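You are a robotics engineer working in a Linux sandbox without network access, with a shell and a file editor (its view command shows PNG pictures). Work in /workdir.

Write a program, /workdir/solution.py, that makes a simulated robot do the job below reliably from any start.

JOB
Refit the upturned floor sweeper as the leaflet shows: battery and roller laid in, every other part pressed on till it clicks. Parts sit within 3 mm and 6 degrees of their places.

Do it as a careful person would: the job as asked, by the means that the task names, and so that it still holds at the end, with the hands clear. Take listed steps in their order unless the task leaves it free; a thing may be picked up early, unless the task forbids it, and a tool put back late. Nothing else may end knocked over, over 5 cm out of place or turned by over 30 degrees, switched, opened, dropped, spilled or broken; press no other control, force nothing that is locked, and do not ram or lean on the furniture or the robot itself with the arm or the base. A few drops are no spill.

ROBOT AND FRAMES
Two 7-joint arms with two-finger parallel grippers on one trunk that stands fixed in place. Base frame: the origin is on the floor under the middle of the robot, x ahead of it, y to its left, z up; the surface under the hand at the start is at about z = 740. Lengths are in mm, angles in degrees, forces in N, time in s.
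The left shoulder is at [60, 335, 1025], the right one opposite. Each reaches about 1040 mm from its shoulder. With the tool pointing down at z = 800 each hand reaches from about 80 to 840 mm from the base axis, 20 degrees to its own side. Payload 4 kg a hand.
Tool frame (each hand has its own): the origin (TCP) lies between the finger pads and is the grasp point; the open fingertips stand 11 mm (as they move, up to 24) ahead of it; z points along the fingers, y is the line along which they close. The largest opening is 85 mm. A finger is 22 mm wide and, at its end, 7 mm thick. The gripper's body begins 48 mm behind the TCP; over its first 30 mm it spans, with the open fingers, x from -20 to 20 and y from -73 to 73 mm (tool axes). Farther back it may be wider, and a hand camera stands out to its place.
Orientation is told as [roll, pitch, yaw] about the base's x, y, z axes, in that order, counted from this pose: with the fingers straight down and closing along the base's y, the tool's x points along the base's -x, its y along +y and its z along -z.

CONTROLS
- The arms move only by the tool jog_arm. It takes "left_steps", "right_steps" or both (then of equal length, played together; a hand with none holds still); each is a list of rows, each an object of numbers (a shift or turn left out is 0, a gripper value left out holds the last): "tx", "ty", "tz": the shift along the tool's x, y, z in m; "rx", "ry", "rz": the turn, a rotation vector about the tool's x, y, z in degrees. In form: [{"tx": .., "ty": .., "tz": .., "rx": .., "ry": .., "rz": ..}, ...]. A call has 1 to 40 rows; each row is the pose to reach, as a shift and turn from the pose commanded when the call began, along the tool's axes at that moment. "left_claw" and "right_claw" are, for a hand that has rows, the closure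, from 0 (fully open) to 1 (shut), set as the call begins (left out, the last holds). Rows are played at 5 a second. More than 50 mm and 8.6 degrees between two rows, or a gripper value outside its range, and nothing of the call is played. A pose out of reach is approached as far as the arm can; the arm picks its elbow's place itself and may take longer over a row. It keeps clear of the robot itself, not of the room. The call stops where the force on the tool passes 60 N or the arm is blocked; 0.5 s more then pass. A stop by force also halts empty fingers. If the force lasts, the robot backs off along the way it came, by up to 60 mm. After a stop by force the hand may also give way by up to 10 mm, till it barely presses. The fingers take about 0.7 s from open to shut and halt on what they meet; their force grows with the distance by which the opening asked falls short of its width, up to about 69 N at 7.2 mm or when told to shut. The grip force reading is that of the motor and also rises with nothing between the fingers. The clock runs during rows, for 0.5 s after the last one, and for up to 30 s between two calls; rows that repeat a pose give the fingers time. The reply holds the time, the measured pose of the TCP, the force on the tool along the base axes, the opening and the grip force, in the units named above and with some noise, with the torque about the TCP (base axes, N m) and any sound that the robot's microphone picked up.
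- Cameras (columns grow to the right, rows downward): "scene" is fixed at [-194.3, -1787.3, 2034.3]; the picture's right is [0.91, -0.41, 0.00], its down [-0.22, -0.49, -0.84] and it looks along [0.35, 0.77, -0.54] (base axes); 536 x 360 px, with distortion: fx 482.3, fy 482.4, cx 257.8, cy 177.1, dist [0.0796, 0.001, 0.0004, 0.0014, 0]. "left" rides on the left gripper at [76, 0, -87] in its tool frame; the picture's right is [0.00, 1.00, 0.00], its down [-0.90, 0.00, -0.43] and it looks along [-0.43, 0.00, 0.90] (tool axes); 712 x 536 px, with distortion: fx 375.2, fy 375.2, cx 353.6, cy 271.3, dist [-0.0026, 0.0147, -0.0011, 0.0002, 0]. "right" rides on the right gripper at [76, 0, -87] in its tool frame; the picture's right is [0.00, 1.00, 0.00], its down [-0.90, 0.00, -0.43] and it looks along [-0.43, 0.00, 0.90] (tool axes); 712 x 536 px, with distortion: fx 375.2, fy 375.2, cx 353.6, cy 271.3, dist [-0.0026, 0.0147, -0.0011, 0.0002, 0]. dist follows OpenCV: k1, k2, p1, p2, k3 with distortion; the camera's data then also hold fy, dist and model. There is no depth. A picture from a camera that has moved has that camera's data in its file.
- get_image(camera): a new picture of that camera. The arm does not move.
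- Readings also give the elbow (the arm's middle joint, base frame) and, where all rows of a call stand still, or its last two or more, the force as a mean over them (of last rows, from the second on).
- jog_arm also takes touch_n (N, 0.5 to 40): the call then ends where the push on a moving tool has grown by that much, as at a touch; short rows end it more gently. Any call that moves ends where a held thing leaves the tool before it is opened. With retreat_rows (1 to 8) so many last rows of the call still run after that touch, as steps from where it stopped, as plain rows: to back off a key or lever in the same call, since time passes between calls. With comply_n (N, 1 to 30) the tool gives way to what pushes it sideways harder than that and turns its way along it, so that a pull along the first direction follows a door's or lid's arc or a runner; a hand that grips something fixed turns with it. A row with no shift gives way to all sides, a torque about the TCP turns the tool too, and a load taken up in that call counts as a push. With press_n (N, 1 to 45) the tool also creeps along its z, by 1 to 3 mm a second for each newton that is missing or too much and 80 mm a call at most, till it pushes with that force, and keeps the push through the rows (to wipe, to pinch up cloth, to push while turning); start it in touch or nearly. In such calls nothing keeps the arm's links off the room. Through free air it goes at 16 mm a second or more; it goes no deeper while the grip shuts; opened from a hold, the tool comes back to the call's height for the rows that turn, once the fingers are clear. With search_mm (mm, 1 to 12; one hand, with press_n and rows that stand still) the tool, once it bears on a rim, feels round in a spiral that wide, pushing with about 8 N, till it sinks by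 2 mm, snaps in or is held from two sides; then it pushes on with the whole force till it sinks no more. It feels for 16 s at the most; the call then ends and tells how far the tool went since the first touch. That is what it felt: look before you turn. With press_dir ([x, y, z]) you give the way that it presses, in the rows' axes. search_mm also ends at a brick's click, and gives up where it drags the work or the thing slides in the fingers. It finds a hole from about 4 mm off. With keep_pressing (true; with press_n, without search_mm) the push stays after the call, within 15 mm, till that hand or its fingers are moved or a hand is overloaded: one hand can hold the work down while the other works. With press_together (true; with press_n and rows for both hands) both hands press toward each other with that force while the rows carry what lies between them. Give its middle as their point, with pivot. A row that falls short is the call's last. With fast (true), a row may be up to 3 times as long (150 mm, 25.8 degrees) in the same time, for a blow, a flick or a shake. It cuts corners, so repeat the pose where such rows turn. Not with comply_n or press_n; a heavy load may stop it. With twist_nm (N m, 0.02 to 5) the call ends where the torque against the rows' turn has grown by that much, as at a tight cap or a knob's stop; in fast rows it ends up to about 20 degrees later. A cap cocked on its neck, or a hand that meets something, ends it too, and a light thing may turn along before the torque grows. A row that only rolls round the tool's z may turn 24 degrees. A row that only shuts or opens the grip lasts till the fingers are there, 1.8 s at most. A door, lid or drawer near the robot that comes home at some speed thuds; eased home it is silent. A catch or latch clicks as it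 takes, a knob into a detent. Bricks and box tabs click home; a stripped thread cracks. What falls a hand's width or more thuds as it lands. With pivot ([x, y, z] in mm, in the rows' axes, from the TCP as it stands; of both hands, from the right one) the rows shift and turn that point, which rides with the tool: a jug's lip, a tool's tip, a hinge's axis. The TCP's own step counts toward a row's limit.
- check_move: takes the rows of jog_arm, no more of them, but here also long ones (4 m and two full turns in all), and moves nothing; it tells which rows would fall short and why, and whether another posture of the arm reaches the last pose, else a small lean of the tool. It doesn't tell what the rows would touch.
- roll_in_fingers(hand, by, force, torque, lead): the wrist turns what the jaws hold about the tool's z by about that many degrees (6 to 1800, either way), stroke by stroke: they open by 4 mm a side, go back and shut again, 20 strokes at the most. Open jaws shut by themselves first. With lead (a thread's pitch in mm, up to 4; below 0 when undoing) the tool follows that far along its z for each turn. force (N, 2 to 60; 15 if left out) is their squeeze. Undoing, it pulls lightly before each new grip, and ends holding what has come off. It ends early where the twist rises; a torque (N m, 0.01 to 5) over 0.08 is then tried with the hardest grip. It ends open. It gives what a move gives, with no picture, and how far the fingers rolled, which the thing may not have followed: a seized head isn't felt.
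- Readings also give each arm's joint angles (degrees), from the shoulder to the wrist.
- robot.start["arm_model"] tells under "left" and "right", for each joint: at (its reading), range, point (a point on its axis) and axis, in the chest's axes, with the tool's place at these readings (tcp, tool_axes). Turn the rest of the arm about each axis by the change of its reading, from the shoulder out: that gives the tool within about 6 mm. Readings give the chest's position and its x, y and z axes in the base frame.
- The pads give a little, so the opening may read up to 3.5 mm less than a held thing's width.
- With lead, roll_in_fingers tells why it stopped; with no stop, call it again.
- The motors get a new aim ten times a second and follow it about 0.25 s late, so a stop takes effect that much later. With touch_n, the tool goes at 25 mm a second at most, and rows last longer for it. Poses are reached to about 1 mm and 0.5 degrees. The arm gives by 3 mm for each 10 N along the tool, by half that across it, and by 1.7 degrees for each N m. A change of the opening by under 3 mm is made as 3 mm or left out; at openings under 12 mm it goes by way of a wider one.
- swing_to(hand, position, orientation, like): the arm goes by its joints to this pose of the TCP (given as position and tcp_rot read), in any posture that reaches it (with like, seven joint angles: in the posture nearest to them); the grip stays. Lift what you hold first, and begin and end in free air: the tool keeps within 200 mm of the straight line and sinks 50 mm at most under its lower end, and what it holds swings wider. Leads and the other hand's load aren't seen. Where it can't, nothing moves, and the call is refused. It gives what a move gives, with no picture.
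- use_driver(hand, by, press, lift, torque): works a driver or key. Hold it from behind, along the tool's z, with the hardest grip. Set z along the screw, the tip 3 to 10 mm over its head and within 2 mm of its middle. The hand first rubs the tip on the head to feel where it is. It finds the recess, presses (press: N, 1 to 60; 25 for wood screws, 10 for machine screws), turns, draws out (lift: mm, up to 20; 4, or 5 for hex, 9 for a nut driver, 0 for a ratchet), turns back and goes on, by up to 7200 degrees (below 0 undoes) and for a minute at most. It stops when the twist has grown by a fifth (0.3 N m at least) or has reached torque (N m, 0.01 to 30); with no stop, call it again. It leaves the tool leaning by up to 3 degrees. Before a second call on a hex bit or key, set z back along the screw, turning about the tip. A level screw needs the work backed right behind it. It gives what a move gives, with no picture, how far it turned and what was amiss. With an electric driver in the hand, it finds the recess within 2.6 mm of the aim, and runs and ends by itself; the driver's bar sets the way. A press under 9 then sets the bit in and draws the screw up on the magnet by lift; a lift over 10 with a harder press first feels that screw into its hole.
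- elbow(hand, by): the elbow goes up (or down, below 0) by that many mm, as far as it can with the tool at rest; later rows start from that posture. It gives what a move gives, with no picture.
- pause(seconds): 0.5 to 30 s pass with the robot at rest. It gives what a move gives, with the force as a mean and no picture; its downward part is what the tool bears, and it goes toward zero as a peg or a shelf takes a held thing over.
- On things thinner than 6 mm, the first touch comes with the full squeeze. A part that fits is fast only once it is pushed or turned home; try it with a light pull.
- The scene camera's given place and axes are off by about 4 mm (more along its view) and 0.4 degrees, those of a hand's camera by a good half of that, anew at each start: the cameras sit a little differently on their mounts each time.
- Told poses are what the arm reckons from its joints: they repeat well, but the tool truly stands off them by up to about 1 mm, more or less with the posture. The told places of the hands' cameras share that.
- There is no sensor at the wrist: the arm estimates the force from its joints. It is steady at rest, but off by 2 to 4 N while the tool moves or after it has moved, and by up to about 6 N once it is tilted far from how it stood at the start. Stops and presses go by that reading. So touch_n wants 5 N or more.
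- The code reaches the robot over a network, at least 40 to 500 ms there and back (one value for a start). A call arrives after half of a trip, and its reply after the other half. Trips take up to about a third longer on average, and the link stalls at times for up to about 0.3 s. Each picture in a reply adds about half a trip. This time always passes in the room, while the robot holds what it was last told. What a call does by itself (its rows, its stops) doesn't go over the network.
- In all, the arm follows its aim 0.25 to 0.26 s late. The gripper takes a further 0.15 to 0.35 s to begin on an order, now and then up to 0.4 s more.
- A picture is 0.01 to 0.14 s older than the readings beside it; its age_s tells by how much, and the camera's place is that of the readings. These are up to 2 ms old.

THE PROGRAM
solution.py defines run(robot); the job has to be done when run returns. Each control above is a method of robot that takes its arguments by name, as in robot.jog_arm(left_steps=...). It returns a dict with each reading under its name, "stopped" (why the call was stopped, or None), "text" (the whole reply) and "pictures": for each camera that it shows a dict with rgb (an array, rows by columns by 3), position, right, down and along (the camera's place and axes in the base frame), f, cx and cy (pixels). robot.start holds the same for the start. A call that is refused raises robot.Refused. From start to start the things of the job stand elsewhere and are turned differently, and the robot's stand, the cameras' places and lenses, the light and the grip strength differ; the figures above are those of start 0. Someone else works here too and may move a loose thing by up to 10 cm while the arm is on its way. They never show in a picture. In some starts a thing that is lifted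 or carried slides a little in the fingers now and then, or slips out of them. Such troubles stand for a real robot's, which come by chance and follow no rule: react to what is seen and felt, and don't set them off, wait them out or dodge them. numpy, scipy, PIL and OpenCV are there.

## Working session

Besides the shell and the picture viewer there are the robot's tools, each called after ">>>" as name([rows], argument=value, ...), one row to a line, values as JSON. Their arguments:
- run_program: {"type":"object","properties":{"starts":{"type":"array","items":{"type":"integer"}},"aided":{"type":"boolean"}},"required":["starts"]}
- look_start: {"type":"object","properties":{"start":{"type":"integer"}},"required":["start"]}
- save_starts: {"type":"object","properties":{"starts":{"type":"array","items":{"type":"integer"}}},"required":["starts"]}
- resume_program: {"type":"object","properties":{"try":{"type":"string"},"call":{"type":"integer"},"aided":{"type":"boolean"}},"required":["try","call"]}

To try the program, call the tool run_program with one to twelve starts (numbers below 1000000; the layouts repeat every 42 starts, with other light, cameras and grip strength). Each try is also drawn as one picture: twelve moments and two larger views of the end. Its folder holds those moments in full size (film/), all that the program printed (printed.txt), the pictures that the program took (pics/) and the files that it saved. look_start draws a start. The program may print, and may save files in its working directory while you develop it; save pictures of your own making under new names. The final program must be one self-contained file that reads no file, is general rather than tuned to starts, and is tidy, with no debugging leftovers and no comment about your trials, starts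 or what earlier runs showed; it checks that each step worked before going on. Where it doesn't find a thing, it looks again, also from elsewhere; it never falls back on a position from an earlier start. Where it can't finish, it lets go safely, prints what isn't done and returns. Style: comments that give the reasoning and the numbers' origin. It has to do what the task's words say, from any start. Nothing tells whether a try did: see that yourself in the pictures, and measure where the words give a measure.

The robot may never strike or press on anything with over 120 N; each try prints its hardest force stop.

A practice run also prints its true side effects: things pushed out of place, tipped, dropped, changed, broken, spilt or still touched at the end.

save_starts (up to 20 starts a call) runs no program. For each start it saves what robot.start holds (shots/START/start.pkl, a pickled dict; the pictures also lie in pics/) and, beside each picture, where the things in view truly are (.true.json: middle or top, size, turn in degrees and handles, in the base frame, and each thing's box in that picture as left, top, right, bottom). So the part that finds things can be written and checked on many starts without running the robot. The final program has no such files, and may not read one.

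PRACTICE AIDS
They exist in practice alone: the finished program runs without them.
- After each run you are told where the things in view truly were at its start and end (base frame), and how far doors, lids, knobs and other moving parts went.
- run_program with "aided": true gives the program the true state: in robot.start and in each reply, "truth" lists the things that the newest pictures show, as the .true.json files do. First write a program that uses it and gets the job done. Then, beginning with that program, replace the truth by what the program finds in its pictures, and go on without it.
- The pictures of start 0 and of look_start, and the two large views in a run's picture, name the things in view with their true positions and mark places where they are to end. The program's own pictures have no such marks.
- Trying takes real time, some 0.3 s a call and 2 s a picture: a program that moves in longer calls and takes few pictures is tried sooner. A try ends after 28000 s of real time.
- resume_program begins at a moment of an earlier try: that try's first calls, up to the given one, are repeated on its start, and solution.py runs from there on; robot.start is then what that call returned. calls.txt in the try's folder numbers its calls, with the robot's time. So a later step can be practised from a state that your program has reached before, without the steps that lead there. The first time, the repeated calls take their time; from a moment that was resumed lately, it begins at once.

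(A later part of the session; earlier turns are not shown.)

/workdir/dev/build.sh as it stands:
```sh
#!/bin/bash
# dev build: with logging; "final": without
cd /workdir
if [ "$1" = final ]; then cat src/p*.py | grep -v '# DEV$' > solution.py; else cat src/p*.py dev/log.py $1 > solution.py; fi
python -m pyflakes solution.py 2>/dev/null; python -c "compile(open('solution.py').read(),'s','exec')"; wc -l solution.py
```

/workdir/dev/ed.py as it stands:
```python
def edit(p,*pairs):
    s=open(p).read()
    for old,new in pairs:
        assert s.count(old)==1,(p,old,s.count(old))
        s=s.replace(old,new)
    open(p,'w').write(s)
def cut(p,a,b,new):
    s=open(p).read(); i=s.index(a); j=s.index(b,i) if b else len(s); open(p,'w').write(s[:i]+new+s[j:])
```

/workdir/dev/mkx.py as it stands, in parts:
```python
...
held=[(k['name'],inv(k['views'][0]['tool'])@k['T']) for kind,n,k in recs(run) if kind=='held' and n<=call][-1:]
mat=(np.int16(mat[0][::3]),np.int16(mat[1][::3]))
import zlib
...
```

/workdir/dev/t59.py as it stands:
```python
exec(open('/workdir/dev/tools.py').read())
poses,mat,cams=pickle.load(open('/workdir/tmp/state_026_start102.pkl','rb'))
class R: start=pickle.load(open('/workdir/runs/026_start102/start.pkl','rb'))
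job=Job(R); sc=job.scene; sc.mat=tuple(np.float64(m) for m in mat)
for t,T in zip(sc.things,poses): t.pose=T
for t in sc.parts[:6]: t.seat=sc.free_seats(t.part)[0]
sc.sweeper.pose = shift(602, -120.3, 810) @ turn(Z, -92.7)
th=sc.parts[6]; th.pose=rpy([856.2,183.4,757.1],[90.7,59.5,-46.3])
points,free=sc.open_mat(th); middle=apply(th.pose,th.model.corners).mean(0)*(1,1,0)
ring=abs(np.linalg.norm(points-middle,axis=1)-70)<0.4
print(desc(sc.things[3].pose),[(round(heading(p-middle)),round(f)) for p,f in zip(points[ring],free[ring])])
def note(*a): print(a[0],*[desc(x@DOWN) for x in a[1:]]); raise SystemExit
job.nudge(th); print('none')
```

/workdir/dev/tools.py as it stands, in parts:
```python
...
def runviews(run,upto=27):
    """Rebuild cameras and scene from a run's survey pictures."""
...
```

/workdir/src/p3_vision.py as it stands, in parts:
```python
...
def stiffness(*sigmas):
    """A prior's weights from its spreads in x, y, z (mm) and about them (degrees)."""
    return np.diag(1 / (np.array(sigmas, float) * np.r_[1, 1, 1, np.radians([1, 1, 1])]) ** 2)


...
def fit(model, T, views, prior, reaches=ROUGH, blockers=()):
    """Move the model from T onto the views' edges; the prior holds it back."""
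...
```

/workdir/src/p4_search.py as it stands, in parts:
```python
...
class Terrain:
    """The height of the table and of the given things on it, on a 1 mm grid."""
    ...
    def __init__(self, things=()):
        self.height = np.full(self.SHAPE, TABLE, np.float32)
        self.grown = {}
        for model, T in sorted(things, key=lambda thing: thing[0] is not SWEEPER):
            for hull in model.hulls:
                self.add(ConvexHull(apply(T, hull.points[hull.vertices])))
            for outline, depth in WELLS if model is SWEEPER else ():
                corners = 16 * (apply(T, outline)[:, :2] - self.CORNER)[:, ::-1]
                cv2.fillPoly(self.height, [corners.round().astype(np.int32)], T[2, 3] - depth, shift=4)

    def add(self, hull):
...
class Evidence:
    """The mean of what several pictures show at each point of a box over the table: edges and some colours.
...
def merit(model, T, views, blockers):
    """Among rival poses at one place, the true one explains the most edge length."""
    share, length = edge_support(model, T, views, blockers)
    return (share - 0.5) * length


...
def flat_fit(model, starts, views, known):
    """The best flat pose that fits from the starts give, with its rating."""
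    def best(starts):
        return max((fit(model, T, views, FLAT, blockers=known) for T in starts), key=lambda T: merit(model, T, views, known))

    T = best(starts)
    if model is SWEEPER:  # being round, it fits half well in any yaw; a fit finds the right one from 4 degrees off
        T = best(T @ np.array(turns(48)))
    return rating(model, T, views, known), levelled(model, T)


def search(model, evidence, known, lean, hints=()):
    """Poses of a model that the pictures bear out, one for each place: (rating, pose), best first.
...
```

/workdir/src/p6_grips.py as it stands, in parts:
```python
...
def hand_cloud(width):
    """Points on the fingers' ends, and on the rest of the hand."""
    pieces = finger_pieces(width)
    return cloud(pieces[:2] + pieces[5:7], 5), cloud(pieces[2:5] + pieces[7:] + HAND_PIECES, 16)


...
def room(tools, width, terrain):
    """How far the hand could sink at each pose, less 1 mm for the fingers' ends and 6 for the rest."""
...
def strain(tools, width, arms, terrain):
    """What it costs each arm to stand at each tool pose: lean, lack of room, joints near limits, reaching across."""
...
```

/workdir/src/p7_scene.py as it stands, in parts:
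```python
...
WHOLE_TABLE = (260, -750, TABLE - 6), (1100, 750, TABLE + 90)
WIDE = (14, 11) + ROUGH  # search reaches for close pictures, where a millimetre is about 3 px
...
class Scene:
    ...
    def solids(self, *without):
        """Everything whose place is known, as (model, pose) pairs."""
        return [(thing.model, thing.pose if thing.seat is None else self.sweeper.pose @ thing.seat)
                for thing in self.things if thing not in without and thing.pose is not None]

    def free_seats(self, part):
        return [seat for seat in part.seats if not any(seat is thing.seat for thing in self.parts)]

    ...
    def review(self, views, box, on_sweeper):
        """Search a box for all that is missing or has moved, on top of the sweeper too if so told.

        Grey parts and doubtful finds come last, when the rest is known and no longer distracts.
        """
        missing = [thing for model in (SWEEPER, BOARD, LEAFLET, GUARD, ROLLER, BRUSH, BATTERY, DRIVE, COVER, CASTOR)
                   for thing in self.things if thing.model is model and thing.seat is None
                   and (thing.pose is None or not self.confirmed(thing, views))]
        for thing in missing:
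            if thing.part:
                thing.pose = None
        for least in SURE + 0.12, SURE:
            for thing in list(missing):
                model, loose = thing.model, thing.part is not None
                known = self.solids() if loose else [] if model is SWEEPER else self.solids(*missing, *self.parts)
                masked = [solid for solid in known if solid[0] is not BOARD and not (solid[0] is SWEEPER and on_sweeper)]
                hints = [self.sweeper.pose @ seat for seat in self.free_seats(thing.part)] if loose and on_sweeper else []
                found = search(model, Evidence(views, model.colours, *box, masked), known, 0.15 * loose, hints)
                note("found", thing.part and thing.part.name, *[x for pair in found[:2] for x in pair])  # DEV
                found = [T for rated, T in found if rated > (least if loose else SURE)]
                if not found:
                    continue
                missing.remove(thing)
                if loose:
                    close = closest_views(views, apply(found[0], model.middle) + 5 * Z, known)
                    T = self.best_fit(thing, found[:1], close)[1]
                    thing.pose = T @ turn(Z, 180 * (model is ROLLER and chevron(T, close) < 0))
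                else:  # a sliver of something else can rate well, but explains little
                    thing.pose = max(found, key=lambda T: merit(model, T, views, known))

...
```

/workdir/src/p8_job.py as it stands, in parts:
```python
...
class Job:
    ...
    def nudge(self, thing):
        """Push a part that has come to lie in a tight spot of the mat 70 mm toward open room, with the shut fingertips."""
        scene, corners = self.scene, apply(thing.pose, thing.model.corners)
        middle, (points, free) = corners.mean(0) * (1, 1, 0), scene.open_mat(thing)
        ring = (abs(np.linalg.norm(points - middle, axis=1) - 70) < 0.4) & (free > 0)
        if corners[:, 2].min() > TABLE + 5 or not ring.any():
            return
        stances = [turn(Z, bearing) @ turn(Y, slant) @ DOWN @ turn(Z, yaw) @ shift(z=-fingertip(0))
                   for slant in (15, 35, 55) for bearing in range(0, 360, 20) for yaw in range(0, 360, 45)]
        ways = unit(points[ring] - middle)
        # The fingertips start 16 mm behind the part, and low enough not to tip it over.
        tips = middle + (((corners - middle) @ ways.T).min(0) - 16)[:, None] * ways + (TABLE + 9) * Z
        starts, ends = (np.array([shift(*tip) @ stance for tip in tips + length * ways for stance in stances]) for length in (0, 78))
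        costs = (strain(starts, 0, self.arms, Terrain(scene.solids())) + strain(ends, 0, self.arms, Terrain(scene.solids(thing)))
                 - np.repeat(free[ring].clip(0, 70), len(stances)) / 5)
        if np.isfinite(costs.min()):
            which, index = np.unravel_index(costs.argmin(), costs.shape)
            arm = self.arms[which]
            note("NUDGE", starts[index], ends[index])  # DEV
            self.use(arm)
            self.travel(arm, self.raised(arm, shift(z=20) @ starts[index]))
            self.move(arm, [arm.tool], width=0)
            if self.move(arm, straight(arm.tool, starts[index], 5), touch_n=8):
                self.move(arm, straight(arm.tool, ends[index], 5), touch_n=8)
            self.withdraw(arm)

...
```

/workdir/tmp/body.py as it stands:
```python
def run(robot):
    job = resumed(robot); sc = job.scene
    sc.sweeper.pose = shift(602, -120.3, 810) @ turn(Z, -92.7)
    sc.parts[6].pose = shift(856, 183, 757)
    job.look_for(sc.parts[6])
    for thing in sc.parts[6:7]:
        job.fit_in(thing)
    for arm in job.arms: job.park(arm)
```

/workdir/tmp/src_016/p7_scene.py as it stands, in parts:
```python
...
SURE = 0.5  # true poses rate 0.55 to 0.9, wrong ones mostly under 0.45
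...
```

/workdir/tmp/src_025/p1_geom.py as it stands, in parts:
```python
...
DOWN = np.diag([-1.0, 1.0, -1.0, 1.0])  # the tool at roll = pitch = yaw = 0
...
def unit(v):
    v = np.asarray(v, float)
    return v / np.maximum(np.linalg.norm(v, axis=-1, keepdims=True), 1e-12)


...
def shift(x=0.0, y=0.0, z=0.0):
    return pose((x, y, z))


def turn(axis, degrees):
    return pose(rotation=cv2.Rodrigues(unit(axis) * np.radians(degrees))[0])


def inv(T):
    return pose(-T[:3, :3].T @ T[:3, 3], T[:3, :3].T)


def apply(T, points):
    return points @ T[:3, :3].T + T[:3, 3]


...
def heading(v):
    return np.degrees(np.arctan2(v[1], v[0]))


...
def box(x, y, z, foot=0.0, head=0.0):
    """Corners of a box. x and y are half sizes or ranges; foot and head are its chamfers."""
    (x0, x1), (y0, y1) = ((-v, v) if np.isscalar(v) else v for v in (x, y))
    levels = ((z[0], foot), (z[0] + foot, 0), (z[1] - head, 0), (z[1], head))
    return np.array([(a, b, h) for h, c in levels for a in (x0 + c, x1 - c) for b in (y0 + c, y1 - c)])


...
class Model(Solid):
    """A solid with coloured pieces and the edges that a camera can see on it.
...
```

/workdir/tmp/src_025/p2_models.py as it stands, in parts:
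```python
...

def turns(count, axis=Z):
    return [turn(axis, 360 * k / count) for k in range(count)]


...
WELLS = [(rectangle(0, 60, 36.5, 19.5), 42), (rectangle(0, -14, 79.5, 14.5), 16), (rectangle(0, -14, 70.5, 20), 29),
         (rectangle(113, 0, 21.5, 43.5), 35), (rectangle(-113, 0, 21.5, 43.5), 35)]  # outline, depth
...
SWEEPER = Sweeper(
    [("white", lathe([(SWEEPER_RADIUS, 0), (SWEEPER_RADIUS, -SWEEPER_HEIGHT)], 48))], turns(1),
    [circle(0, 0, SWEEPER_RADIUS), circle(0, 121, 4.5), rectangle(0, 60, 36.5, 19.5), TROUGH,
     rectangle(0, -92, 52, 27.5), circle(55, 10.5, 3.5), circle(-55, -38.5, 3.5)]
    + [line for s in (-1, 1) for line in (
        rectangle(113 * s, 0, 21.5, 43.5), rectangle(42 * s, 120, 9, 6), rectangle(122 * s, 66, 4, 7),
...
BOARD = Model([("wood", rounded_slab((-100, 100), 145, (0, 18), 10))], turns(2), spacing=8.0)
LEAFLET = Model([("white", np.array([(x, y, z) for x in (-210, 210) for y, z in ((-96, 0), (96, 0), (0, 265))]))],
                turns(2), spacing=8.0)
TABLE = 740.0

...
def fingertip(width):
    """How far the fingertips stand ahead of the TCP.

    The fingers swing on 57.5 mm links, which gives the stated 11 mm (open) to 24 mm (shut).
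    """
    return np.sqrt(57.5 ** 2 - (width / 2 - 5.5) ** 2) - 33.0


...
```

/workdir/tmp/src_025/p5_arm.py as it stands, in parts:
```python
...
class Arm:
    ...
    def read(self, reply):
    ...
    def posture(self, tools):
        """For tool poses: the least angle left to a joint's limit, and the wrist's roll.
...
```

```bash
cd /workdir && cat >> dev/t59.py <<'E'
corners=apply(th.pose,th.model.corners); T1=Terrain(sc.solids()); T2=Terrain(sc.solids(th))
stances = [turn(Z, bearing) @ turn(Y, slant) @ DOWN @ turn(Z, yaw) @ shift(z=-fingertip(0)) for slant in (15, 35,55) for bearing in range(0, 360, 20) for yaw in range(0, 360, 45)]
for a in (180,157,146,125,71,37,20,0):
    way=turn(Z,a)[:3,0]
    for h in (9,13,17):
      for b in (16,22):
        tip=middle+(((corners-middle)@way).min()-b)*way+(TABLE+h)*Z
        S=np.array([shift(*tip)@s for s in stances]); E=shift(*78*way)@S
        r8=room(S,8,T1)>=0; r0=room(S,0,T1)>=0; m=job.arms[0].posture(S)[0]>2; e=np.isfinite(strain(E,0,job.arms,T2)[0])
        print(f'{a},{h},{b}:',r8.sum(),r0.sum(),m.sum(),(r8&m).sum(),(r0&m).sum(),(r8&m&e).sum(),end=' | ')
    print()
E
python dev/t59.py | tail -8
```

```text
180,9,16: 1 13 70 0 0 0 | 180,9,22: 3 15 61 0 0 0 | 180,13,16: 12 39 70 0 1 0 | 180,13,22: 23 44 61 0 0 0 | 180,17,16: 22 43 70 0 2 0 | 180,17,22: 42 47 61 3 1 2 | 
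157,9,16: 0 0 71 0 0 0 | 157,9,22: 0 0 63 0 0 0 | 157,13,16: 0 0 71 0 0 0 | 157,13,22: 0 0 63 0 0 0 | 157,17,16: 0 0 71 0 0 0 | 157,17,22: 0 0 62 0 0 0 | 
146,9,16: 0 0 72 0 0 0 | 146,9,22: 0 0 71 0 0 0 | 146,13,16: 0 0 72 0 0 0 | 146,13,22: 0 0 71 0 0 0 | 146,17,16: 0 0 71 0 0 0 | 146,17,22: 0 0 71 0 0 0 | 
125,9,16: 0 0 71 0 0 0 | 125,9,22: 0 0 72 0 0 0 | 125,13,16: 0 0 72 0 0 0 | 125,13,22: 0 0 72 0 0 0 | 125,17,16: 0 0 72 0 0 0 | 125,17,22: 0 0 72 0 0 0 | 
71,9,16: 0 0 102 0 0 0 | 71,9,22: 0 0 102 0 0 0 | 71,13,16: 0 0 102 0 0 0 | 71,13,22: 0 0 102 0 0 0 | 71,17,16: 0 0 102 0 0 0 | 71,17,22: 0 0 102 0 0 0 | 
37,9,16: 0 0 115 0 0 0 | 37,9,22: 0 0 129 0 0 0 | 37,13,16: 0 0 115 0 0 0 | 37,13,22: 0 0 129 0 0 0 | 37,17,16: 0 0 116 0 0 0 | 37,17,22: 0 0 129 0 0 0 | 
20,9,16: 0 0 129 0 0 0 | 20,9,22: 0 0 137 0 0 0 | 20,13,16: 0 3 129 0 3 0 | 20,13,22: 0 0 137 0 0 0 | 20,17,16: 0 3 129 0 3 0 | 20,17,22: 0 0 137 0 0 0 | 
0,9,16: 4 22 137 3 19 0 | 0,9,22: 18 39 137 13 31 0 | 0,13,16: 26 45 137 19 35 2 | 0,13,22: 49 60 137 36 43 2 | 0,17,16: 32 57 137 25 42 3 | 0,17,22: 62 69 137 41 49 3 | 
```

```bash
cd /workdir && cat > tmp/e.py <<'E'
exec(open('dev/ed.py').read())
cut('src/p8_job.py','        stances = [turn(Z, bearing)','        starts, ends =','''        stances = [turn(Z, bearing) @ turn(Y, slant) @ DOWN @ turn(Z, yaw) @ shift(z=-fingertip(0))
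                   for slant in (15, 30, 45, 60) for bearing in range(0, 360, 20) for yaw in range(0, 360, 45)]
        # The fingertips start 22 mm behind the part, and stay low so as not to tip it over.
        stances = [shift(z=TABLE + 6 - apply(T, hand_cloud(0)[0])[:, 2].min()) @ T for T in stances]
        ways = unit(points[ring] - middle)
        tips = middle + (((corners - middle) @ ways.T).min(0) - 22)[:, None] * ways
''')
edit('src/p8_job.py',('for length in (0, 78))','for length in (0, 80))'))
edit('src/p7_scene.py',
('''        for least in SURE + 0.12, SURE:
''','''        doubtful = {}
        for least in SURE + 0.12, SURE:
'''),
('''                hints = [self.sweeper.pose @ seat for seat in self.free_seats(thing.part)] if loose and on_sweeper else []
                found = search(model, Evidence(views, model.colours, *box, masked), known, 0.15 * loose, hints)
''','''                hints = [self.sweeper.pose @ seat for seat in self.free_seats(thing.part)] if loose and on_sweeper else []
                found = search(model, Evidence(views, model.colours, *box, masked), known, 0.15 * loose, doubtful.get(thing, []) + hints)
                doubtful[thing] = [T for rated, T in found if rated > SURE - 0.05]
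'''))
E
python tmp/e.py; python dev/t59.py 2>&1| sed -n 2p
```

```text
NUDGE [881.43 189.8  772.14] rpy [ 35.26  30.   174.74] [801.52 193.43 772.14] rpy [ 35.26  30.   174.74]
```

```bash
cd /workdir && sed -i 's/mat=(np.int16(mat\[0\]\[::3\]),np.int16(mat\[1\]\[::3\]))/mat=(np.int16(mat[0]),np.int16(mat[1]))/' dev/mkx.py && python dev/mkx.py 026_start102 361 6 tmp/body.py && dev/build.sh tmp/x.py
```

```text
1999 solution.py
```

>>> resume_program(try="026_start102", call=361, aided=true)

```text
start 102: the program ran to its end; ended at 1420 s after 84 calls; force stops 0; side effects: none; picture: runs/028_start102/film.png
truly, at the start (base frame, mm): floor sweeper middle [615.0, -85.0, 775.0], turned -90.0 degrees; battery pack middle [683.0, 175.0, 776.0], turned -90.0 degrees; brush roller middle [481.0, 270.0, 775.0], turned -116.0 degrees; battery cover middle [692.0, -335.0, 761.0], turned -88.0 degrees; roller guard middle [553.0, -442.0, 759.0], turned 2.0 degrees; drive unit middle [462.0, 121.0, 779.0], turned -90.0 degrees; side brush middle [591.0, 175.0, 759.0], turned -90.0 degrees; drive unit middle [462.0, -331.0, 779.0], turned -138.0 degrees; side brush middle [601.0, -338.0, 759.0], turned -88.0 degrees; ball castor middle [797.0, 268.0, 757.0], turned 119.0 degrees; roller board middle [580.0, 210.0, 749.0], turned -90.0 degrees; guard board middle [591.0, -378.0, 749.0], turned -88.0 degrees
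truly, at the end (base frame, mm): floor sweeper middle [607.0, -119.0, 775.0], turned -92.0 degrees; brush roller middle [593.0, -119.0, 802.0], turned -92.0 degrees; battery cover middle [667.0, -121.0, 814.0], turned -92.0 degrees; roller guard middle [593.0, -119.0, 812.0], turned 88.0 degrees; drive unit middle [611.0, -6.0, 806.0], turned 88.0 degrees; side brush middle [591.0, 175.0, 759.0], turned -90.0 degrees; drive unit middle [603.0, -232.0, 806.0], turned -92.0 degrees; side brush middle [601.0, -338.0, 759.0], turned -88.0 degrees; ball castor middle [728.0, -124.0, 815.0], turned 31.0 degrees; guard board middle [591.0, -378.0, 749.0], turned -88.0 degrees
```

```bash
cd /workdir && grep -E '^# (found|NUDGE|TROUBLE|route|state)|STOP' runs/028_start102/log.txt | cut -c1-170 | head -40
```

```text
# found ball castor 0.57 <[1011.5, 98.8, 761.6] [97.7, -55.1, 163.9]> 0.42 <[847.8, 175.5, 757.1] [90.7, -3.1, 132.7]>
# found ball castor 0.57 <[1009.4, 98.2, 760.5] [100.9, -52.1, 159.1]> 0.50 <[1032.0, 96.0, 757.0] [-179.7, 90.0, -96.7]>
# state ball castor [363.7, -49.4, 96.9, 0.0] False
# TROUBLE no grip leads the ball castor to its seat
# found ball castor 0.65 <[1011.4, 33.0, 752.0] [20.0, -14.5, 16.1]> 0.44 <[1007.9, -83.0, 766.2] [164.9, -13.1, 66.6]>
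# state ball castor [329.6, -57.9, 24.7, 0.0] False
# TROUBLE no grip leads the ball castor to its seat
# found ball castor 0.64 <[1003.2, 95.7, 752.2] [38.2, -4.7, -148.6]> 0.47 <[974.0, 95.3, 829.5] [-18.6, -11.2, -130.1]>
# state ball castor [357.2, -57.8, 37.9, 0.0] False
# TROUBLE no grip leads the ball castor to its seat
# found ball castor 0.61 <[1022.6, 23.3, 755.3] [-3.2, 40.9, 115.8]> 0.30 <[1019.4, 76.0, 764.8] [-166.2, 6.2, -47.1]>
# found ball castor 0.65 <[1019.9, 36.8, 756.7] [7.1, -25.1, 30.9]> 0.32 <[1025.0, -18.4, 765.1] [151.4, 5.2, -58.0]>
# state ball castor [338.5, -52.8, 30.3, 0.0] False
# TROUBLE no grip leads the ball castor to its seat
# found ball castor 0.50 <[987.9, 90.9, 771.9] [0.0, 0.0, -143.5]> 0.47 <[975.2, 90.8, 814.9] [16.3, -2.0, -95.6]>
# found ball castor 0.52 <[983.2, 92.3, 772.5] [17.1, -0.8, 63.9]> 0.52 <[971.0, 91.7, 817.1] [-15.1, -16.0, -147.4]>
# state ball castor [339.8, -37.5, 17.6, 0.0] False
# TROUBLE no grip leads the ball castor to its seat
# found None 0.29 <[938.1, -51.7, 740.0] [0.0, 0.0, -83.2]>
# found ball castor 0.64 <[856.1, 183.7, 758.2] [90.1, -10.8, -47.3]> 0.57 <[1058.5, 34.7, 756.0] [45.7, 8.4, -60.9]>
# found None 0.33 <[916.0, -40.3, 740.0] [0.0, 0.0, 90.6]>
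# state ball castor [337.2, -51.4, 90.1, 0.0] False
# NUDGE <[881.2, 190.6, 772.1] [144.7, -30.0, -5.3]> <[801.3, 193.7, 772.1] [144.7, -30.0, -5.3]>
# TROUBLE no grip leads the ball castor to its seat
# found ball castor 0.69 <[784.9, 194.2, 757.1] [91.3, 67.9, -60.3]> 0.56 <[993.0, 115.0, 781.2] [77.1, 50.0, -18.5]>
# state ball castor [326.1, -53.0, 90.3, 0.0] False
# route ball castor left 34 <[763.9, 184.9, 772.2] [8.3, 30.0, -147.0]> <[722.9, -126.0, 810.0] [0.0, 0.0, -92.7]>
# state ball castor [0.7, 1.4, 0.9, 0.0] False
78 jog_arm r steps=6 touch_n=8 t=1405.4 p=[719.5, -126.3, 859.0] r=[1.8, 11.4, -179.8] F=[-1.0, 0.2, 0.7] w=0.0 j=[9, 57, -28, 56, 32, 64, -36] STOP stopped in row 6 (rig
# state ball castor [0.1, -0.0, 0.0, 0.0] True
```

```bash
cd /workdir && cat > tmp/e.py <<'E'
exec(open('dev/ed.py').read())
cut('src/p2_models.py','LEAFLET = Model(','TABLE = 740','''LEAFLET = Model([("white", np.array([(x, y, z) for x in (-210, 210) for y, z in ((-99, 0), (96, 0), (45, 262))]))],
                turns(1), spacing=8.0)  # a page that leans back on a leg
''')
edit('src/p4_search.py',('''    T = best(starts)
    if model is SWEEPER:  # being round, it fits half well in any yaw; a fit finds the right one from 4 degrees off
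        T = best(T @ np.array(turns(48)))
''','''    # Front and back look alike, and the round sweeper half fits in any yaw. A fit finds the yaw from 4 degrees off.
    T = best(best(starts) @ np.array(turns(48 if model is SWEEPER else 2)))
'''))
E
python tmp/e.py; cat > dev/t58.py <<'E'
exec(open('/workdir/dev/tools.py').read())
for run in sys.argv[1:]:
    V,sc,tr,sv=runviews(run)
    t=[x for n in tr for x in (tr[n] or []) if 'leaflet' in x['name']][:1]
    f=search(LEAFLET,Evidence(sv,LEAFLET.colours,*WHOLE_TABLE,sc.solids()),sc.solids(),0); L=f[0][1]
    M=Model([("white",box(210,0.5,(0,290)))],turns(1),spacing=8.); vs=list(V.values())
    best=max((fit(M,L@shift(y=-99)@turn(X,-a),vs,stiffness(5,5,0.5,3,3,3),reaches=WIDE,blockers=sc.solids()) for a in (24,27,30)),key=lambda T:merit(M,T,vs,sc.solids()))
    print(run[9:],round(f[0][0],2),round(heading(L[:3,0])),(L[:2,3]-t[0]['centre'][:2]).round() if t else '',apply(inv(L)@best,np.array([0,0,290]))[1:].round(),end='; ',flush=True)
E
R=($(ls runs | grep -E '^02[45]_')); (OMP_NUM_THREADS=1 timeout 570 python dev/t58.py ${R[@]:0:12} > tmp/o1.txt 2>&1 &  OMP_NUM_THREADS=1 timeout 570 python dev/t58.py ${R[@]:12:12} > tmp/o2.txt 2>&1; wait); cat tmp/o1.txt tmp/o2.txt
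```

```text
87 0.73 -89 [ 7. -0.] [ 45. 255.]; 88 0.76 -97 [ 4. -1.] [ 44. 256.]; 89 0.75 -92 [ 2. -0.] [ 47. 256.]; 90 0.8 -86 [2. 1.] [ 44. 254.]; 91 0.8 -82 [3. 1.] [ 44. 252.]; 92 0.73 -89 [6. 1.] [ 42. 257.]; 93 0.78 -90 [6. 0.] [ 43. 256.]; 94 0.71 -101 [ 6. -1.] [ 44. 256.]; 95 0.77 -88 [ 5. -1.] [ 43. 257.]; 96 0.71 -87 [6. 0.] [ 40. 257.]; 97 0.79 -94 [3. 0.] [ 44. 254.]; 98 0.71 -96 [6. 1.] [ 42. 257.]; 100 0.74 -91 [5. 0.] [ 43. 257.]; 101 0.7 -91 [3. 0.] [ 45. 257.]; 102 0.71 -89 [ 3. -1.] [ 47. 254.]; 103 0.74 -96 [ 5. -1.] [ 43. 256.]; 104 0.8 -86 [5. 1.] [ 43. 257.]; 105 0.8 -92 [ 1. -1.] [ 43. 253.]; 106 0.71 -97 [5. 0.] [ 45. 255.]; 107 0.73 -92 [ 5. -0.] [ 42. 258.]; 108 0.76 -84 [2. 1.] [ 45. 255.]; 109 0.74 -80 [6. 1.] [ 43. 256.]; 110 0.74 -89 [ 6. -1.] [ 41. 258.]; 99 0.74 -84 [ 5. -0.] [ 44. 257.]; 
```

```bash
cd /workdir && cat > tmp/e.py <<'E'
exec(open('dev/ed.py').read())
cut('src/p2_models.py','LEAFLET = Model(','TABLE = 740','''LEAFLET = Model([("white", wedge(44))], turns(1), spacing=8.0)  # a page that leans back on a leg
''')
edit('src/p2_models.py',('''def turns(count''','''def wedge(ridge):
    return np.array([(x, y, z) for x in (-210, 210) for y, z in ((-99, 0), (96, 0), (ridge, 262))])


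def turns(count'''))
edit('src/p4_search.py',('''            for outline, depth in WELLS if model is SWEEPER else ():
''','''            if model is LEAFLET:  # it would topple at a touch, so it counts as standing more upright too
                self.add(ConvexHull(apply(T, wedge(0))))
            for outline, depth in WELLS if model is SWEEPER else ():
'''))
E
python tmp/e.py; dev/build.sh; cp -r src tmp/src_029; rm -f runs/019*/v*.pkl runs/022*/v*.pkl; df -h /workdir | tail -1
```

```text
1983 solution.py
/dev/vda        252G  7.5G   74G  10% /
```

>>> run_program(starts=[102,112,113,114,115,126,127,128,129,130,131,132], aided=true)

```text
start 102: the program ran to its end; ended at 860 s after 329 calls; force stops 0; side effects: none; picture: runs/029_start102/film.png
truly, at the start (base frame, mm): floor sweeper middle [615.0, -85.0, 775.0], turned -90.0 degrees; battery pack middle [683.0, 175.0, 776.0], turned -90.0 degrees; brush roller middle [481.0, 270.0, 775.0], turned -116.0 degrees; battery cover middle [692.0, -335.0, 761.0], turned -88.0 degrees; roller guard middle [553.0, -442.0, 759.0], turned 2.0 degrees; drive unit middle [462.0, 121.0, 779.0], turned -90.0 degrees; side brush middle [591.0, 175.0, 759.0], turned -90.0 degrees; drive unit middle [462.0, -331.0, 779.0], turned -138.0 degrees; side brush middle [601.0, -338.0, 759.0], turned -88.0 degrees; ball castor middle [797.0, 268.0, 757.0], turned 119.0 degrees; roller board middle [580.0, 210.0, 749.0], turned -90.0 degrees; guard board middle [591.0, -378.0, 749.0], turned -88.0 degrees
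truly, at the end (base frame, mm): floor sweeper middle [617.0, -85.0, 775.0], turned -90.0 degrees; brush roller middle [603.0, -85.0, 802.0], turned -90.0 degrees; battery cover middle [677.0, -86.0, 814.0], turned -90.0 degrees; roller guard middle [603.0, -85.0, 812.0], turned 90.0 degrees; drive unit middle [617.0, 28.0, 806.0], turned 90.0 degrees; side brush middle [716.0, 4.0, 812.0], turned -91.0 degrees; drive unit middle [617.0, -198.0, 806.0], turned 90.0 degrees; side brush middle [715.0, -176.0, 812.0], turned -91.0 degrees; ball castor middle [738.0, -86.0, 815.0], turned 118.0 degrees; guard board middle [591.0, -378.0, 749.0], turned -88.0 degrees

start 112: the program ran to its end; ended at 840 s after 364 calls; force stops 0; side effects: none; picture: runs/029_start112/film.png
truly, at the start (base frame, mm): floor sweeper middle [569.0, -26.0, 775.0], turned -88.0 degrees; battery pack middle [631.0, 223.0, 776.0], turned -90.0 degrees; brush roller middle [400.0, 365.0, 773.0], turned -74.0 degrees; battery cover middle [635.0, -287.0, 761.0], turned -88.0 degrees; roller guard middle [497.0, -393.0, 759.0], turned 2.0 degrees; drive unit middle [390.0, 204.0, 779.0], turned -113.0 degrees; side brush middle [538.0, 223.0, 759.0], turned -90.0 degrees; drive unit middle [410.0, -275.0, 779.0], turned -128.0 degrees; side brush middle [544.0, -290.0, 759.0], turned -88.0 degrees; ball castor middle [550.0, 431.0, 757.0], turned -76.0 degrees; guard board middle [535.0, -330.0, 749.0], turned -88.0 degrees; roller board middle [528.0, 258.0, 749.0], turned -90.0 degrees
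truly, at the end (base frame, mm): floor sweeper middle [573.0, -27.0, 775.0], turned -88.0 degrees; brush roller middle [558.0, -27.0, 802.0], turned -88.0 degrees; battery cover middle [633.0, -25.0, 814.0], turned -88.0 degrees; roller guard middle [559.0, -27.0, 812.0], turned 92.0 degrees; drive unit middle [570.0, 86.0, 806.0], turned -88.0 degrees; side brush middle [669.0, 66.0, 812.0], turned -89.0 degrees; drive unit middle [576.0, -140.0, 806.0], turned 92.0 degrees; side brush middle [674.0, -114.0, 812.0], turned -88.0 degrees; ball castor middle [694.0, -23.0, 815.0], turned 56.0 degrees; guard board middle [535.0, -330.0, 749.0], turned -88.0 degrees; roller board middle [527.0, 258.0, 749.0], turned -90.0 degrees

start 113: the program ran to its end; ended at 690 s after 302 calls; force stops 0; side effects: none; picture: runs/029_start113/film.png
truly, at the start (base frame, mm): floor sweeper middle [664.0, -29.0, 775.0], turned 94.0 degrees; battery pack middle [733.0, 225.0, 776.0], turned -90.0 degrees; brush roller middle [868.0, 348.0, 757.0], turned -88.0 degrees; battery cover middle [727.0, -290.0, 761.0], turned -96.0 degrees; roller guard middle [575.0, -377.0, 759.0], turned -6.0 degrees; drive unit middle [625.0, 336.0, 779.0], turned 73.0 degrees; side brush middle [641.0, 225.0, 759.0], turned -90.0 degrees; drive unit middle [525.0, -286.0, 779.0], turned 163.0 degrees; side brush middle [636.0, -280.0, 759.0], turned -96.0 degrees; ball castor middle [730.0, 322.0, 763.0], turned -90.0 degrees; guard board middle [621.0, -319.0, 749.0], turned -96.0 degrees
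truly, at the end (base frame, mm): floor sweeper middle [666.0, -28.0, 775.0], turned 94.0 degrees; brush roller middle [680.0, -27.0, 802.0], turned 94.0 degrees; battery cover middle [607.0, -33.0, 814.0], turned -86.0 degrees; roller guard middle [680.0, -27.0, 812.0], turned 94.0 degrees; drive unit middle [658.0, 84.0, 806.0], turned 94.0 degrees; side brush middle [578.0, 46.0, 812.0], turned -146.0 degrees; side brush middle [590.0, -115.0, 812.0], turned -26.0 degrees; ball castor middle [546.0, -37.0, 815.0], turned -126.0 degrees; guard board middle [621.0, -319.0, 749.0], turned -96.0 degrees

start 114: the program ran to its end; ended at 709 s after 313 calls; force stops 0; side effects: none; picture: runs/029_start114/film.png
truly, at the start (base frame, mm): floor sweeper middle [573.0, 18.0, 775.0], turned -89.0 degrees; battery pack middle [683.0, 262.0, 776.0], turned -101.0 degrees; brush roller middle [555.0, 554.0, 757.0], turned -5.0 degrees; battery cover middle [682.0, -230.0, 761.0], turned -90.0 degrees; roller guard middle [633.0, -385.0, 755.0], turned -22.0 degrees; drive unit middle [465.0, 257.0, 779.0], turned -101.0 degrees; side brush middle [592.0, 279.0, 759.0], turned -101.0 degrees; drive unit middle [486.0, -319.0, 779.0], turned 45.0 degrees; side brush middle [591.0, -230.0, 759.0], turned -90.0 degrees; ball castor middle [698.0, 358.0, 763.0], turned -101.0 degrees; roller board middle [588.0, 316.0, 749.0], turned -101.0 degrees; guard board middle [580.0, -270.0, 749.0], turned -90.0 degrees
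truly, at the end (base frame, mm): floor sweeper middle [574.0, 19.0, 775.0], turned -90.0 degrees; brush roller middle [560.0, 19.0, 802.0], turned -89.0 degrees; battery cover middle [634.0, 19.0, 814.0], turned -90.0 degrees; roller guard middle [560.0, 18.0, 812.0], turned 90.0 degrees; drive unit middle [573.0, 132.0, 806.0], turned -90.0 degrees; side brush middle [672.0, 109.0, 812.0], turned -90.0 degrees; drive unit middle [575.0, -94.0, 806.0], turned 90.0 degrees; side brush middle [673.0, -71.0, 812.0], turned -90.0 degrees; ball castor middle [695.0, 19.0, 815.0], turned -37.0 degrees; roller board middle [588.0, 316.0, 749.0], turned -101.0 degrees; guard board middle [580.0, -270.0, 749.0], turned -90.0 degrees

start 115: the program ran to its end; ended at 637 s after 292 calls; force stops 0; side effects: none; picture: runs/029_start115/film.png
truly, at the start (base frame, mm): floor sweeper middle [576.0, -39.0, 775.0], turned -91.0 degrees; battery pack middle [628.0, 203.0, 776.0], turned -91.0 degrees; brush roller middle [481.0, 301.0, 775.0], turned -1.0 degrees; battery cover middle [632.0, -292.0, 761.0], turned -91.0 degrees; roller guard middle [487.0, -391.0, 759.0], turned -1.0 degrees; drive unit middle [420.0, 205.0, 788.0], turned -1.0 degrees; side brush middle [536.0, 204.0, 759.0], turned -91.0 degrees; drive unit middle [438.0, -284.0, 779.0], turned 169.0 degrees; side brush middle [540.0, -290.0, 759.0], turned -91.0 degrees; ball castor middle [496.0, 354.0, 755.0], turned -173.0 degrees; guard board middle [529.0, -330.0, 749.0], turned -91.0 degrees; roller board middle [525.0, 239.0, 749.0], turned -91.0 degrees; sweeper leaflet middle [840.0, -30.0, 873.0], turned -90.0 degrees
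truly, at the end (base frame, mm): floor sweeper middle [577.0, -38.0, 775.0], turned -91.0 degrees; brush roller middle [563.0, -38.0, 802.0], turned -91.0 degrees; battery cover middle [637.0, -39.0, 814.0], turned -91.0 degrees; roller guard middle [563.0, -38.0, 812.0], turned 89.0 degrees; drive unit middle [579.0, 75.0, 806.0], turned 89.0 degrees; side brush middle [677.0, 50.0, 812.0], turned -91.0 degrees; drive unit middle [575.0, -151.0, 806.0], turned -91.0 degrees; side brush middle [674.0, -130.0, 812.0], turned -91.0 degrees; ball castor middle [698.0, -41.0, 815.0], turned 116.0 degrees; guard board middle [529.0, -330.0, 749.0], turned -91.0 degrees; roller board middle [525.0, 239.0, 749.0], turned -91.0 degrees

start 126: the program ran to its end; ended at 747 s after 315 calls; force stops 0; side effects: none; picture: runs/029_start126/film.png
truly, at the start (base frame, mm): floor sweeper middle [649.0, -70.0, 775.0], turned -86.0 degrees; battery pack middle [724.0, 175.0, 776.0], turned -93.0 degrees; brush roller middle [581.0, 279.0, 775.0], turned -3.0 degrees; battery cover middle [729.0, -322.0, 761.0], turned -93.0 degrees; roller guard middle [582.0, -416.0, 759.0], turned -3.0 degrees; drive unit middle [482.0, 174.0, 779.0], turned -161.0 degrees; side brush middle [632.0, 179.0, 759.0], turned -93.0 degrees; drive unit middle [706.0, -453.0, 779.0], turned -110.0 degrees; side brush middle [638.0, -317.0, 759.0], turned -93.0 degrees; ball castor middle [726.0, 272.0, 763.0], turned -93.0 degrees; guard board middle [625.0, -356.0, 749.0], turned -93.0 degrees; roller board middle [623.0, 215.0, 749.0], turned -93.0 degrees
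truly, at the end (base frame, mm): floor sweeper middle [656.0, -69.0, 775.0], turned -86.0 degrees; brush roller middle [643.0, -70.0, 802.0], turned -86.0 degrees; battery cover middle [716.0, -65.0, 814.0], turned 94.0 degrees; roller guard middle [642.0, -70.0, 812.0], turned 94.0 degrees; drive unit middle [648.0, 44.0, 806.0], turned -86.0 degrees; side brush middle [748.0, 28.0, 812.0], turned -86.0 degrees; drive unit middle [665.0, -182.0, 806.0], turned 94.0 degrees; side brush middle [762.0, -151.0, 812.0], turned -86.0 degrees; ball castor middle [777.0, -60.0, 815.0], turned -108.0 degrees; guard board middle [625.0, -356.0, 749.0], turned -93.0 degrees

start 127: the program ran to its end; ended at 758 s after 356 calls; force stops 0; side effects: none; picture: runs/029_start127/film.png
truly, at the start (base frame, mm): floor sweeper middle [517.0, 21.0, 775.0], turned 101.0 degrees; battery pack middle [625.0, 284.0, 776.0], turned -91.0 degrees; brush roller middle [478.0, 383.0, 775.0], turned -1.0 degrees; battery cover middle [632.0, -230.0, 761.0], turned -90.0 degrees; roller guard middle [564.0, -384.0, 756.0], turned -27.0 degrees; drive unit middle [417.0, 288.0, 788.0], turned -1.0 degrees; side brush middle [532.0, 285.0, 759.0], turned -91.0 degrees; drive unit middle [450.0, -211.0, 779.0], turned -30.0 degrees; side brush middle [541.0, -230.0, 759.0], turned -90.0 degrees; ball castor middle [731.0, 390.0, 757.0], turned 102.0 degrees; guard board middle [530.0, -270.0, 749.0], turned -90.0 degrees; roller board middle [522.0, 321.0, 749.0], turned -91.0 degrees
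truly, at the end (base frame, mm): floor sweeper middle [518.0, 21.0, 775.0], turned 101.0 degrees; brush roller middle [532.0, 25.0, 802.0], turned 100.0 degrees; battery cover middle [459.0, 10.0, 814.0], turned -79.0 degrees; roller guard middle [532.0, 24.0, 812.0], turned 101.0 degrees; drive unit middle [497.0, 133.0, 806.0], turned 101.0 degrees; side brush middle [422.0, 85.0, 812.0], turned -139.0 degrees; drive unit middle [539.0, -90.0, 806.0], turned -79.0 degrees; side brush middle [452.0, -73.0, 812.0], turned -19.0 degrees; ball castor middle [399.0, -1.0, 815.0], turned -105.0 degrees; roller board middle [522.0, 321.0, 749.0], turned -91.0 degrees; guard board middle [530.0, -270.0, 749.0], turned -90.0 degrees
truly, parts that move: pizza box right front ear turns from 90 (shut) to 0 (open) degrees: -0 at the start, -0 to -0 on the way, -0 at the end

start 128: the program ran to its end; ended at 782 s after 312 calls; force stops 0; side effects: none; picture: runs/029_start128/film.png
truly, at the start (base frame, mm): floor sweeper middle [584.0, -14.0, 775.0], turned -93.0 degrees; battery pack middle [683.0, 225.0, 776.0], turned -90.0 degrees; brush roller middle [488.0, 480.0, 757.0], turned 174.0 degrees; battery cover middle [694.0, -279.0, 761.0], turned -93.0 degrees; roller guard middle [547.0, -374.0, 759.0], turned -3.0 degrees; drive unit middle [439.0, 261.0, 779.0], turned 139.0 degrees; side brush middle [591.0, 225.0, 759.0], turned -90.0 degrees; drive unit middle [487.0, -268.0, 788.0], turned -3.0 degrees; side brush middle [603.0, -274.0, 759.0], turned -93.0 degrees; ball castor middle [796.0, 326.0, 757.0], turned 74.0 degrees; guard board middle [590.0, -314.0, 749.0], turned -93.0 degrees; roller board middle [580.0,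 260.0, 749.0], turned -90.0 degrees; sweeper leaflet middle [883.0, -134.0, 873.0], turned -96.0 degrees
truly, at the end (base frame, mm): floor sweeper middle [584.0, -14.0, 775.0], turned -93.0 degrees; brush roller middle [570.0, -13.0, 802.0], turned -94.0 degrees; battery cover middle [644.0, -18.0, 814.0], turned -93.0 degrees; roller guard middle [570.0, -13.0, 812.0], turned 87.0 degrees; drive unit middle [591.0, 99.0, 806.0], turned 87.0 degrees; side brush middle [688.0, 70.0, 812.0], turned -94.0 degrees; drive unit middle [577.0, -127.0, 806.0], turned -93.0 degrees; side brush middle [677.0, -110.0, 812.0], turned -92.0 degrees; ball castor middle [705.0, -21.0, 815.0], turned -90.0 degrees; guard board middle [590.0, -314.0, 749.0], turned -93.0 degrees; roller board middle [580.0, 260.0, 749.0], turned -90.0 degrees

start 129: the program ran to its end; ended at 671 s after 305 calls; force stops 0; side effects: none; picture: runs/029_start129/film.png
truly, at the start (base frame, mm): floor sweeper middle [572.0, -23.0, 775.0], turned -92.0 degrees; battery pack middle [616.0, 217.0, 776.0], turned -92.0 degrees; brush roller middle [487.0, 361.0, 774.0], turned -103.0 degrees; battery cover middle [644.0, -267.0, 761.0], turned -84.0 degrees; roller guard middle [514.0, -383.0, 759.0], turned 6.0 degrees; drive unit middle [399.0, 223.0, 779.0], turned 80.0 degrees; side brush middle [524.0, 220.0, 759.0], turned -92.0 degrees; drive unit middle [431.0, -279.0, 779.0], turned -88.0 degrees; side brush middle [554.0, -277.0, 759.0], turned -84.0 degrees; ball castor middle [681.0, 421.0, 757.0], turned -107.0 degrees; roller board middle [514.0, 255.0, 749.0], turned -92.0 degrees; guard board middle [547.0, -317.0, 749.0], turned -84.0 degrees
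truly, at the end (base frame, mm): floor sweeper middle [573.0, -23.0, 775.0], turned -92.0 degrees; brush roller middle [559.0, -23.0, 802.0], turned -92.0 degrees; battery cover middle [633.0, -25.0, 814.0], turned -92.0 degrees; roller guard middle [559.0, -23.0, 812.0], turned 88.0 degrees; drive unit middle [577.0, 90.0, 806.0], turned -91.0 degrees; side brush middle [675.0, 64.0, 812.0], turned -92.0 degrees; drive unit middle [569.0, -136.0, 806.0], turned -92.0 degrees; side brush middle [669.0, -116.0, 812.0], turned -92.0 degrees; ball castor middle [694.0, -27.0, 815.0], turned 91.0 degrees; guard board middle [547.0, -317.0, 749.0], turned -84.0 degrees; roller board middle [514.0, 255.0, 749.0], turned -92.0 degrees
truly, parts that move: pizza box right front ear turns from 90 (shut) to 0 (open) degrees: -0 at the start, -0 to -0 on the way, -0 at the end

start 130: the program ran to its end; ended at 708 s after 295 calls; force stops 0; side effects: none; picture: runs/029_start130/film.png
truly, at the start (base frame, mm): floor sweeper middle [513.0, 3.0, 775.0], turned -92.0 degrees; battery pack middle [628.0, 274.0, 776.0], turned -96.0 degrees; brush roller middle [615.0, 546.0, 757.0], turned 141.0 degrees; battery cover middle [623.0, -243.0, 761.0], turned -92.0 degrees; roller guard middle [478.0, -341.0, 759.0], turned -2.0 degrees; drive unit middle [389.0, 299.0, 779.0], turned 149.0 degrees; side brush middle [537.0, 284.0, 759.0], turned -96.0 degrees; drive unit middle [415.0, -238.0, 779.0], turned 127.0 degrees; side brush middle [531.0, -241.0, 759.0], turned -92.0 degrees; ball castor middle [636.0, 371.0, 763.0], turned -96.0 degrees; guard board middle [520.0, -280.0, 749.0], turned -92.0 degrees; roller board middle [530.0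, 320.0, 749.0], turned -96.0 degrees
truly, at the end (base frame, mm): floor sweeper middle [513.0, 3.0, 775.0], turned -92.0 degrees; brush roller middle [498.0, 3.0, 802.0], turned -92.0 degrees; battery cover middle [573.0, 1.0, 814.0], turned -92.0 degrees; roller guard middle [499.0, 4.0, 812.0], turned 88.0 degrees; drive unit middle [517.0, 116.0, 806.0], turned 88.0 degrees; side brush middle [614.0, 90.0, 812.0], turned -93.0 degrees; drive unit middle [509.0, -110.0, 806.0], turned -92.0 degrees; side brush middle [608.0, -90.0, 812.0], turned -92.0 degrees; ball castor middle [634.0, -1.0, 815.0], turned -122.0 degrees; roller board middle [530.0, 320.0, 749.0], turned -96.0 degrees; guard board middle [520.0, -280.0, 749.0], turned -92.0 degrees

start 131: the program ran to its end; ended at 758 s after 343 calls; force stops 0; side effects: none; picture: runs/029_start131/film.png
truly, at the start (base frame, mm): floor sweeper middle [614.0, 9.0, 775.0], turned -90.0 degrees; battery pack middle [677.0, 267.0, 776.0], turned -88.0 degrees; brush roller middle [551.0, 453.0, 757.0], turned 179.0 degrees; battery cover middle [697.0, -227.0, 761.0], turned -90.0 degrees; roller guard middle [555.0, -329.0, 759.0], turned 0.0 degrees; drive unit middle [473.0, 283.0, 779.0], turned 93.0 degrees; side brush middle [585.0, 263.0, 759.0], turned -88.0 degrees; drive unit middle [466.0, -231.0, 779.0], turned 115.0 degrees; side brush middle [605.0, -227.0, 759.0], turned -90.0 degrees; ball castor middle [671.0, 364.0, 763.0], turned -88.0 degrees; roller board middle [573.0, 298.0, 749.0], turned -88.0 degrees; guard board middle [595.0, -267.0, 749.0], turned -90.0 degrees
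truly, at the end (base frame, mm): floor sweeper middle [617.0, 10.0, 775.0], turned -90.0 degrees; brush roller middle [603.0, 11.0, 802.0], turned -90.0 degrees; battery cover middle [677.0, 10.0, 814.0], turned 90.0 degrees; roller guard middle [603.0, 10.0, 812.0], turned 90.0 degrees; drive unit middle [617.0, 123.0, 806.0], turned 90.0 degrees; side brush middle [716.0, 101.0, 812.0], turned -90.0 degrees; drive unit middle [617.0, -103.0, 806.0], turned 90.0 degrees; side brush middle [716.0, -79.0, 812.0], turned -90.0 degrees; ball castor middle [738.0, 11.0, 815.0], turned -113.0 degrees; roller board middle [573.0, 298.0, 749.0], turned -88.0 degrees; guard board middle [595.0, -267.0, 749.0], turned -90.0 degrees

start 132: the program ran to its end; ended at 645 s after 302 calls; force stops 0; side effects: none; picture: runs/029_start132/film.png
truly, at the start (base frame, mm): floor sweeper middle [499.0, 25.0, 775.0], turned 177.0 degrees; battery pack middle [633.0, 275.0, 776.0], turned -90.0 degrees; brush roller middle [419.0, 380.0, 775.0], turned 76.0 degrees; battery cover middle [643.0, -223.0, 761.0], turned -92.0 degrees; roller guard middle [498.0, -321.0, 759.0], turned -2.0 degrees; drive unit middle [405.0, 236.0, 779.0], turned 173.0 degrees; side brush middle [541.0, 275.0, 759.0], turned -90.0 degrees; drive unit middle [417.0, -246.0, 779.0], turned 163.0 degrees; side brush middle [552.0, -220.0, 759.0], turned -92.0 degrees; ball castor middle [630.0, 372.0, 763.0], turned -90.0 degrees; roller board middle [530.0, 310.0, 749.0], turned -90.0 degrees; guard board middle [540.0, -260.0, 749.0], turned -92.0 degrees
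truly, at the end (base frame, mm): floor sweeper middle [500.0, 25.0, 775.0], turned 177.0 degrees; brush roller middle [500.0, 39.0, 802.0], turned 177.0 degrees; battery cover middle [496.0, -35.0, 814.0], turned 177.0 degrees; roller guard middle [501.0, 39.0, 812.0], turned -3.0 degrees; drive unit middle [387.0, 32.0, 806.0], turned 177.0 degrees; side brush middle [414.0, -53.0, 812.0], turned -64.0 degrees; drive unit middle [613.0, 19.0, 806.0], turned 177.0 degrees; side brush middle [594.0, -63.0, 812.0], turned -64.0 degrees; ball castor middle [493.0, -96.0, 815.0], turned -126.0 degrees; roller board middle [530.0, 310.0, 749.0], turned -90.0 degrees; guard board middle [540.0, -260.0, 749.0], turned -92.0 degrees
```

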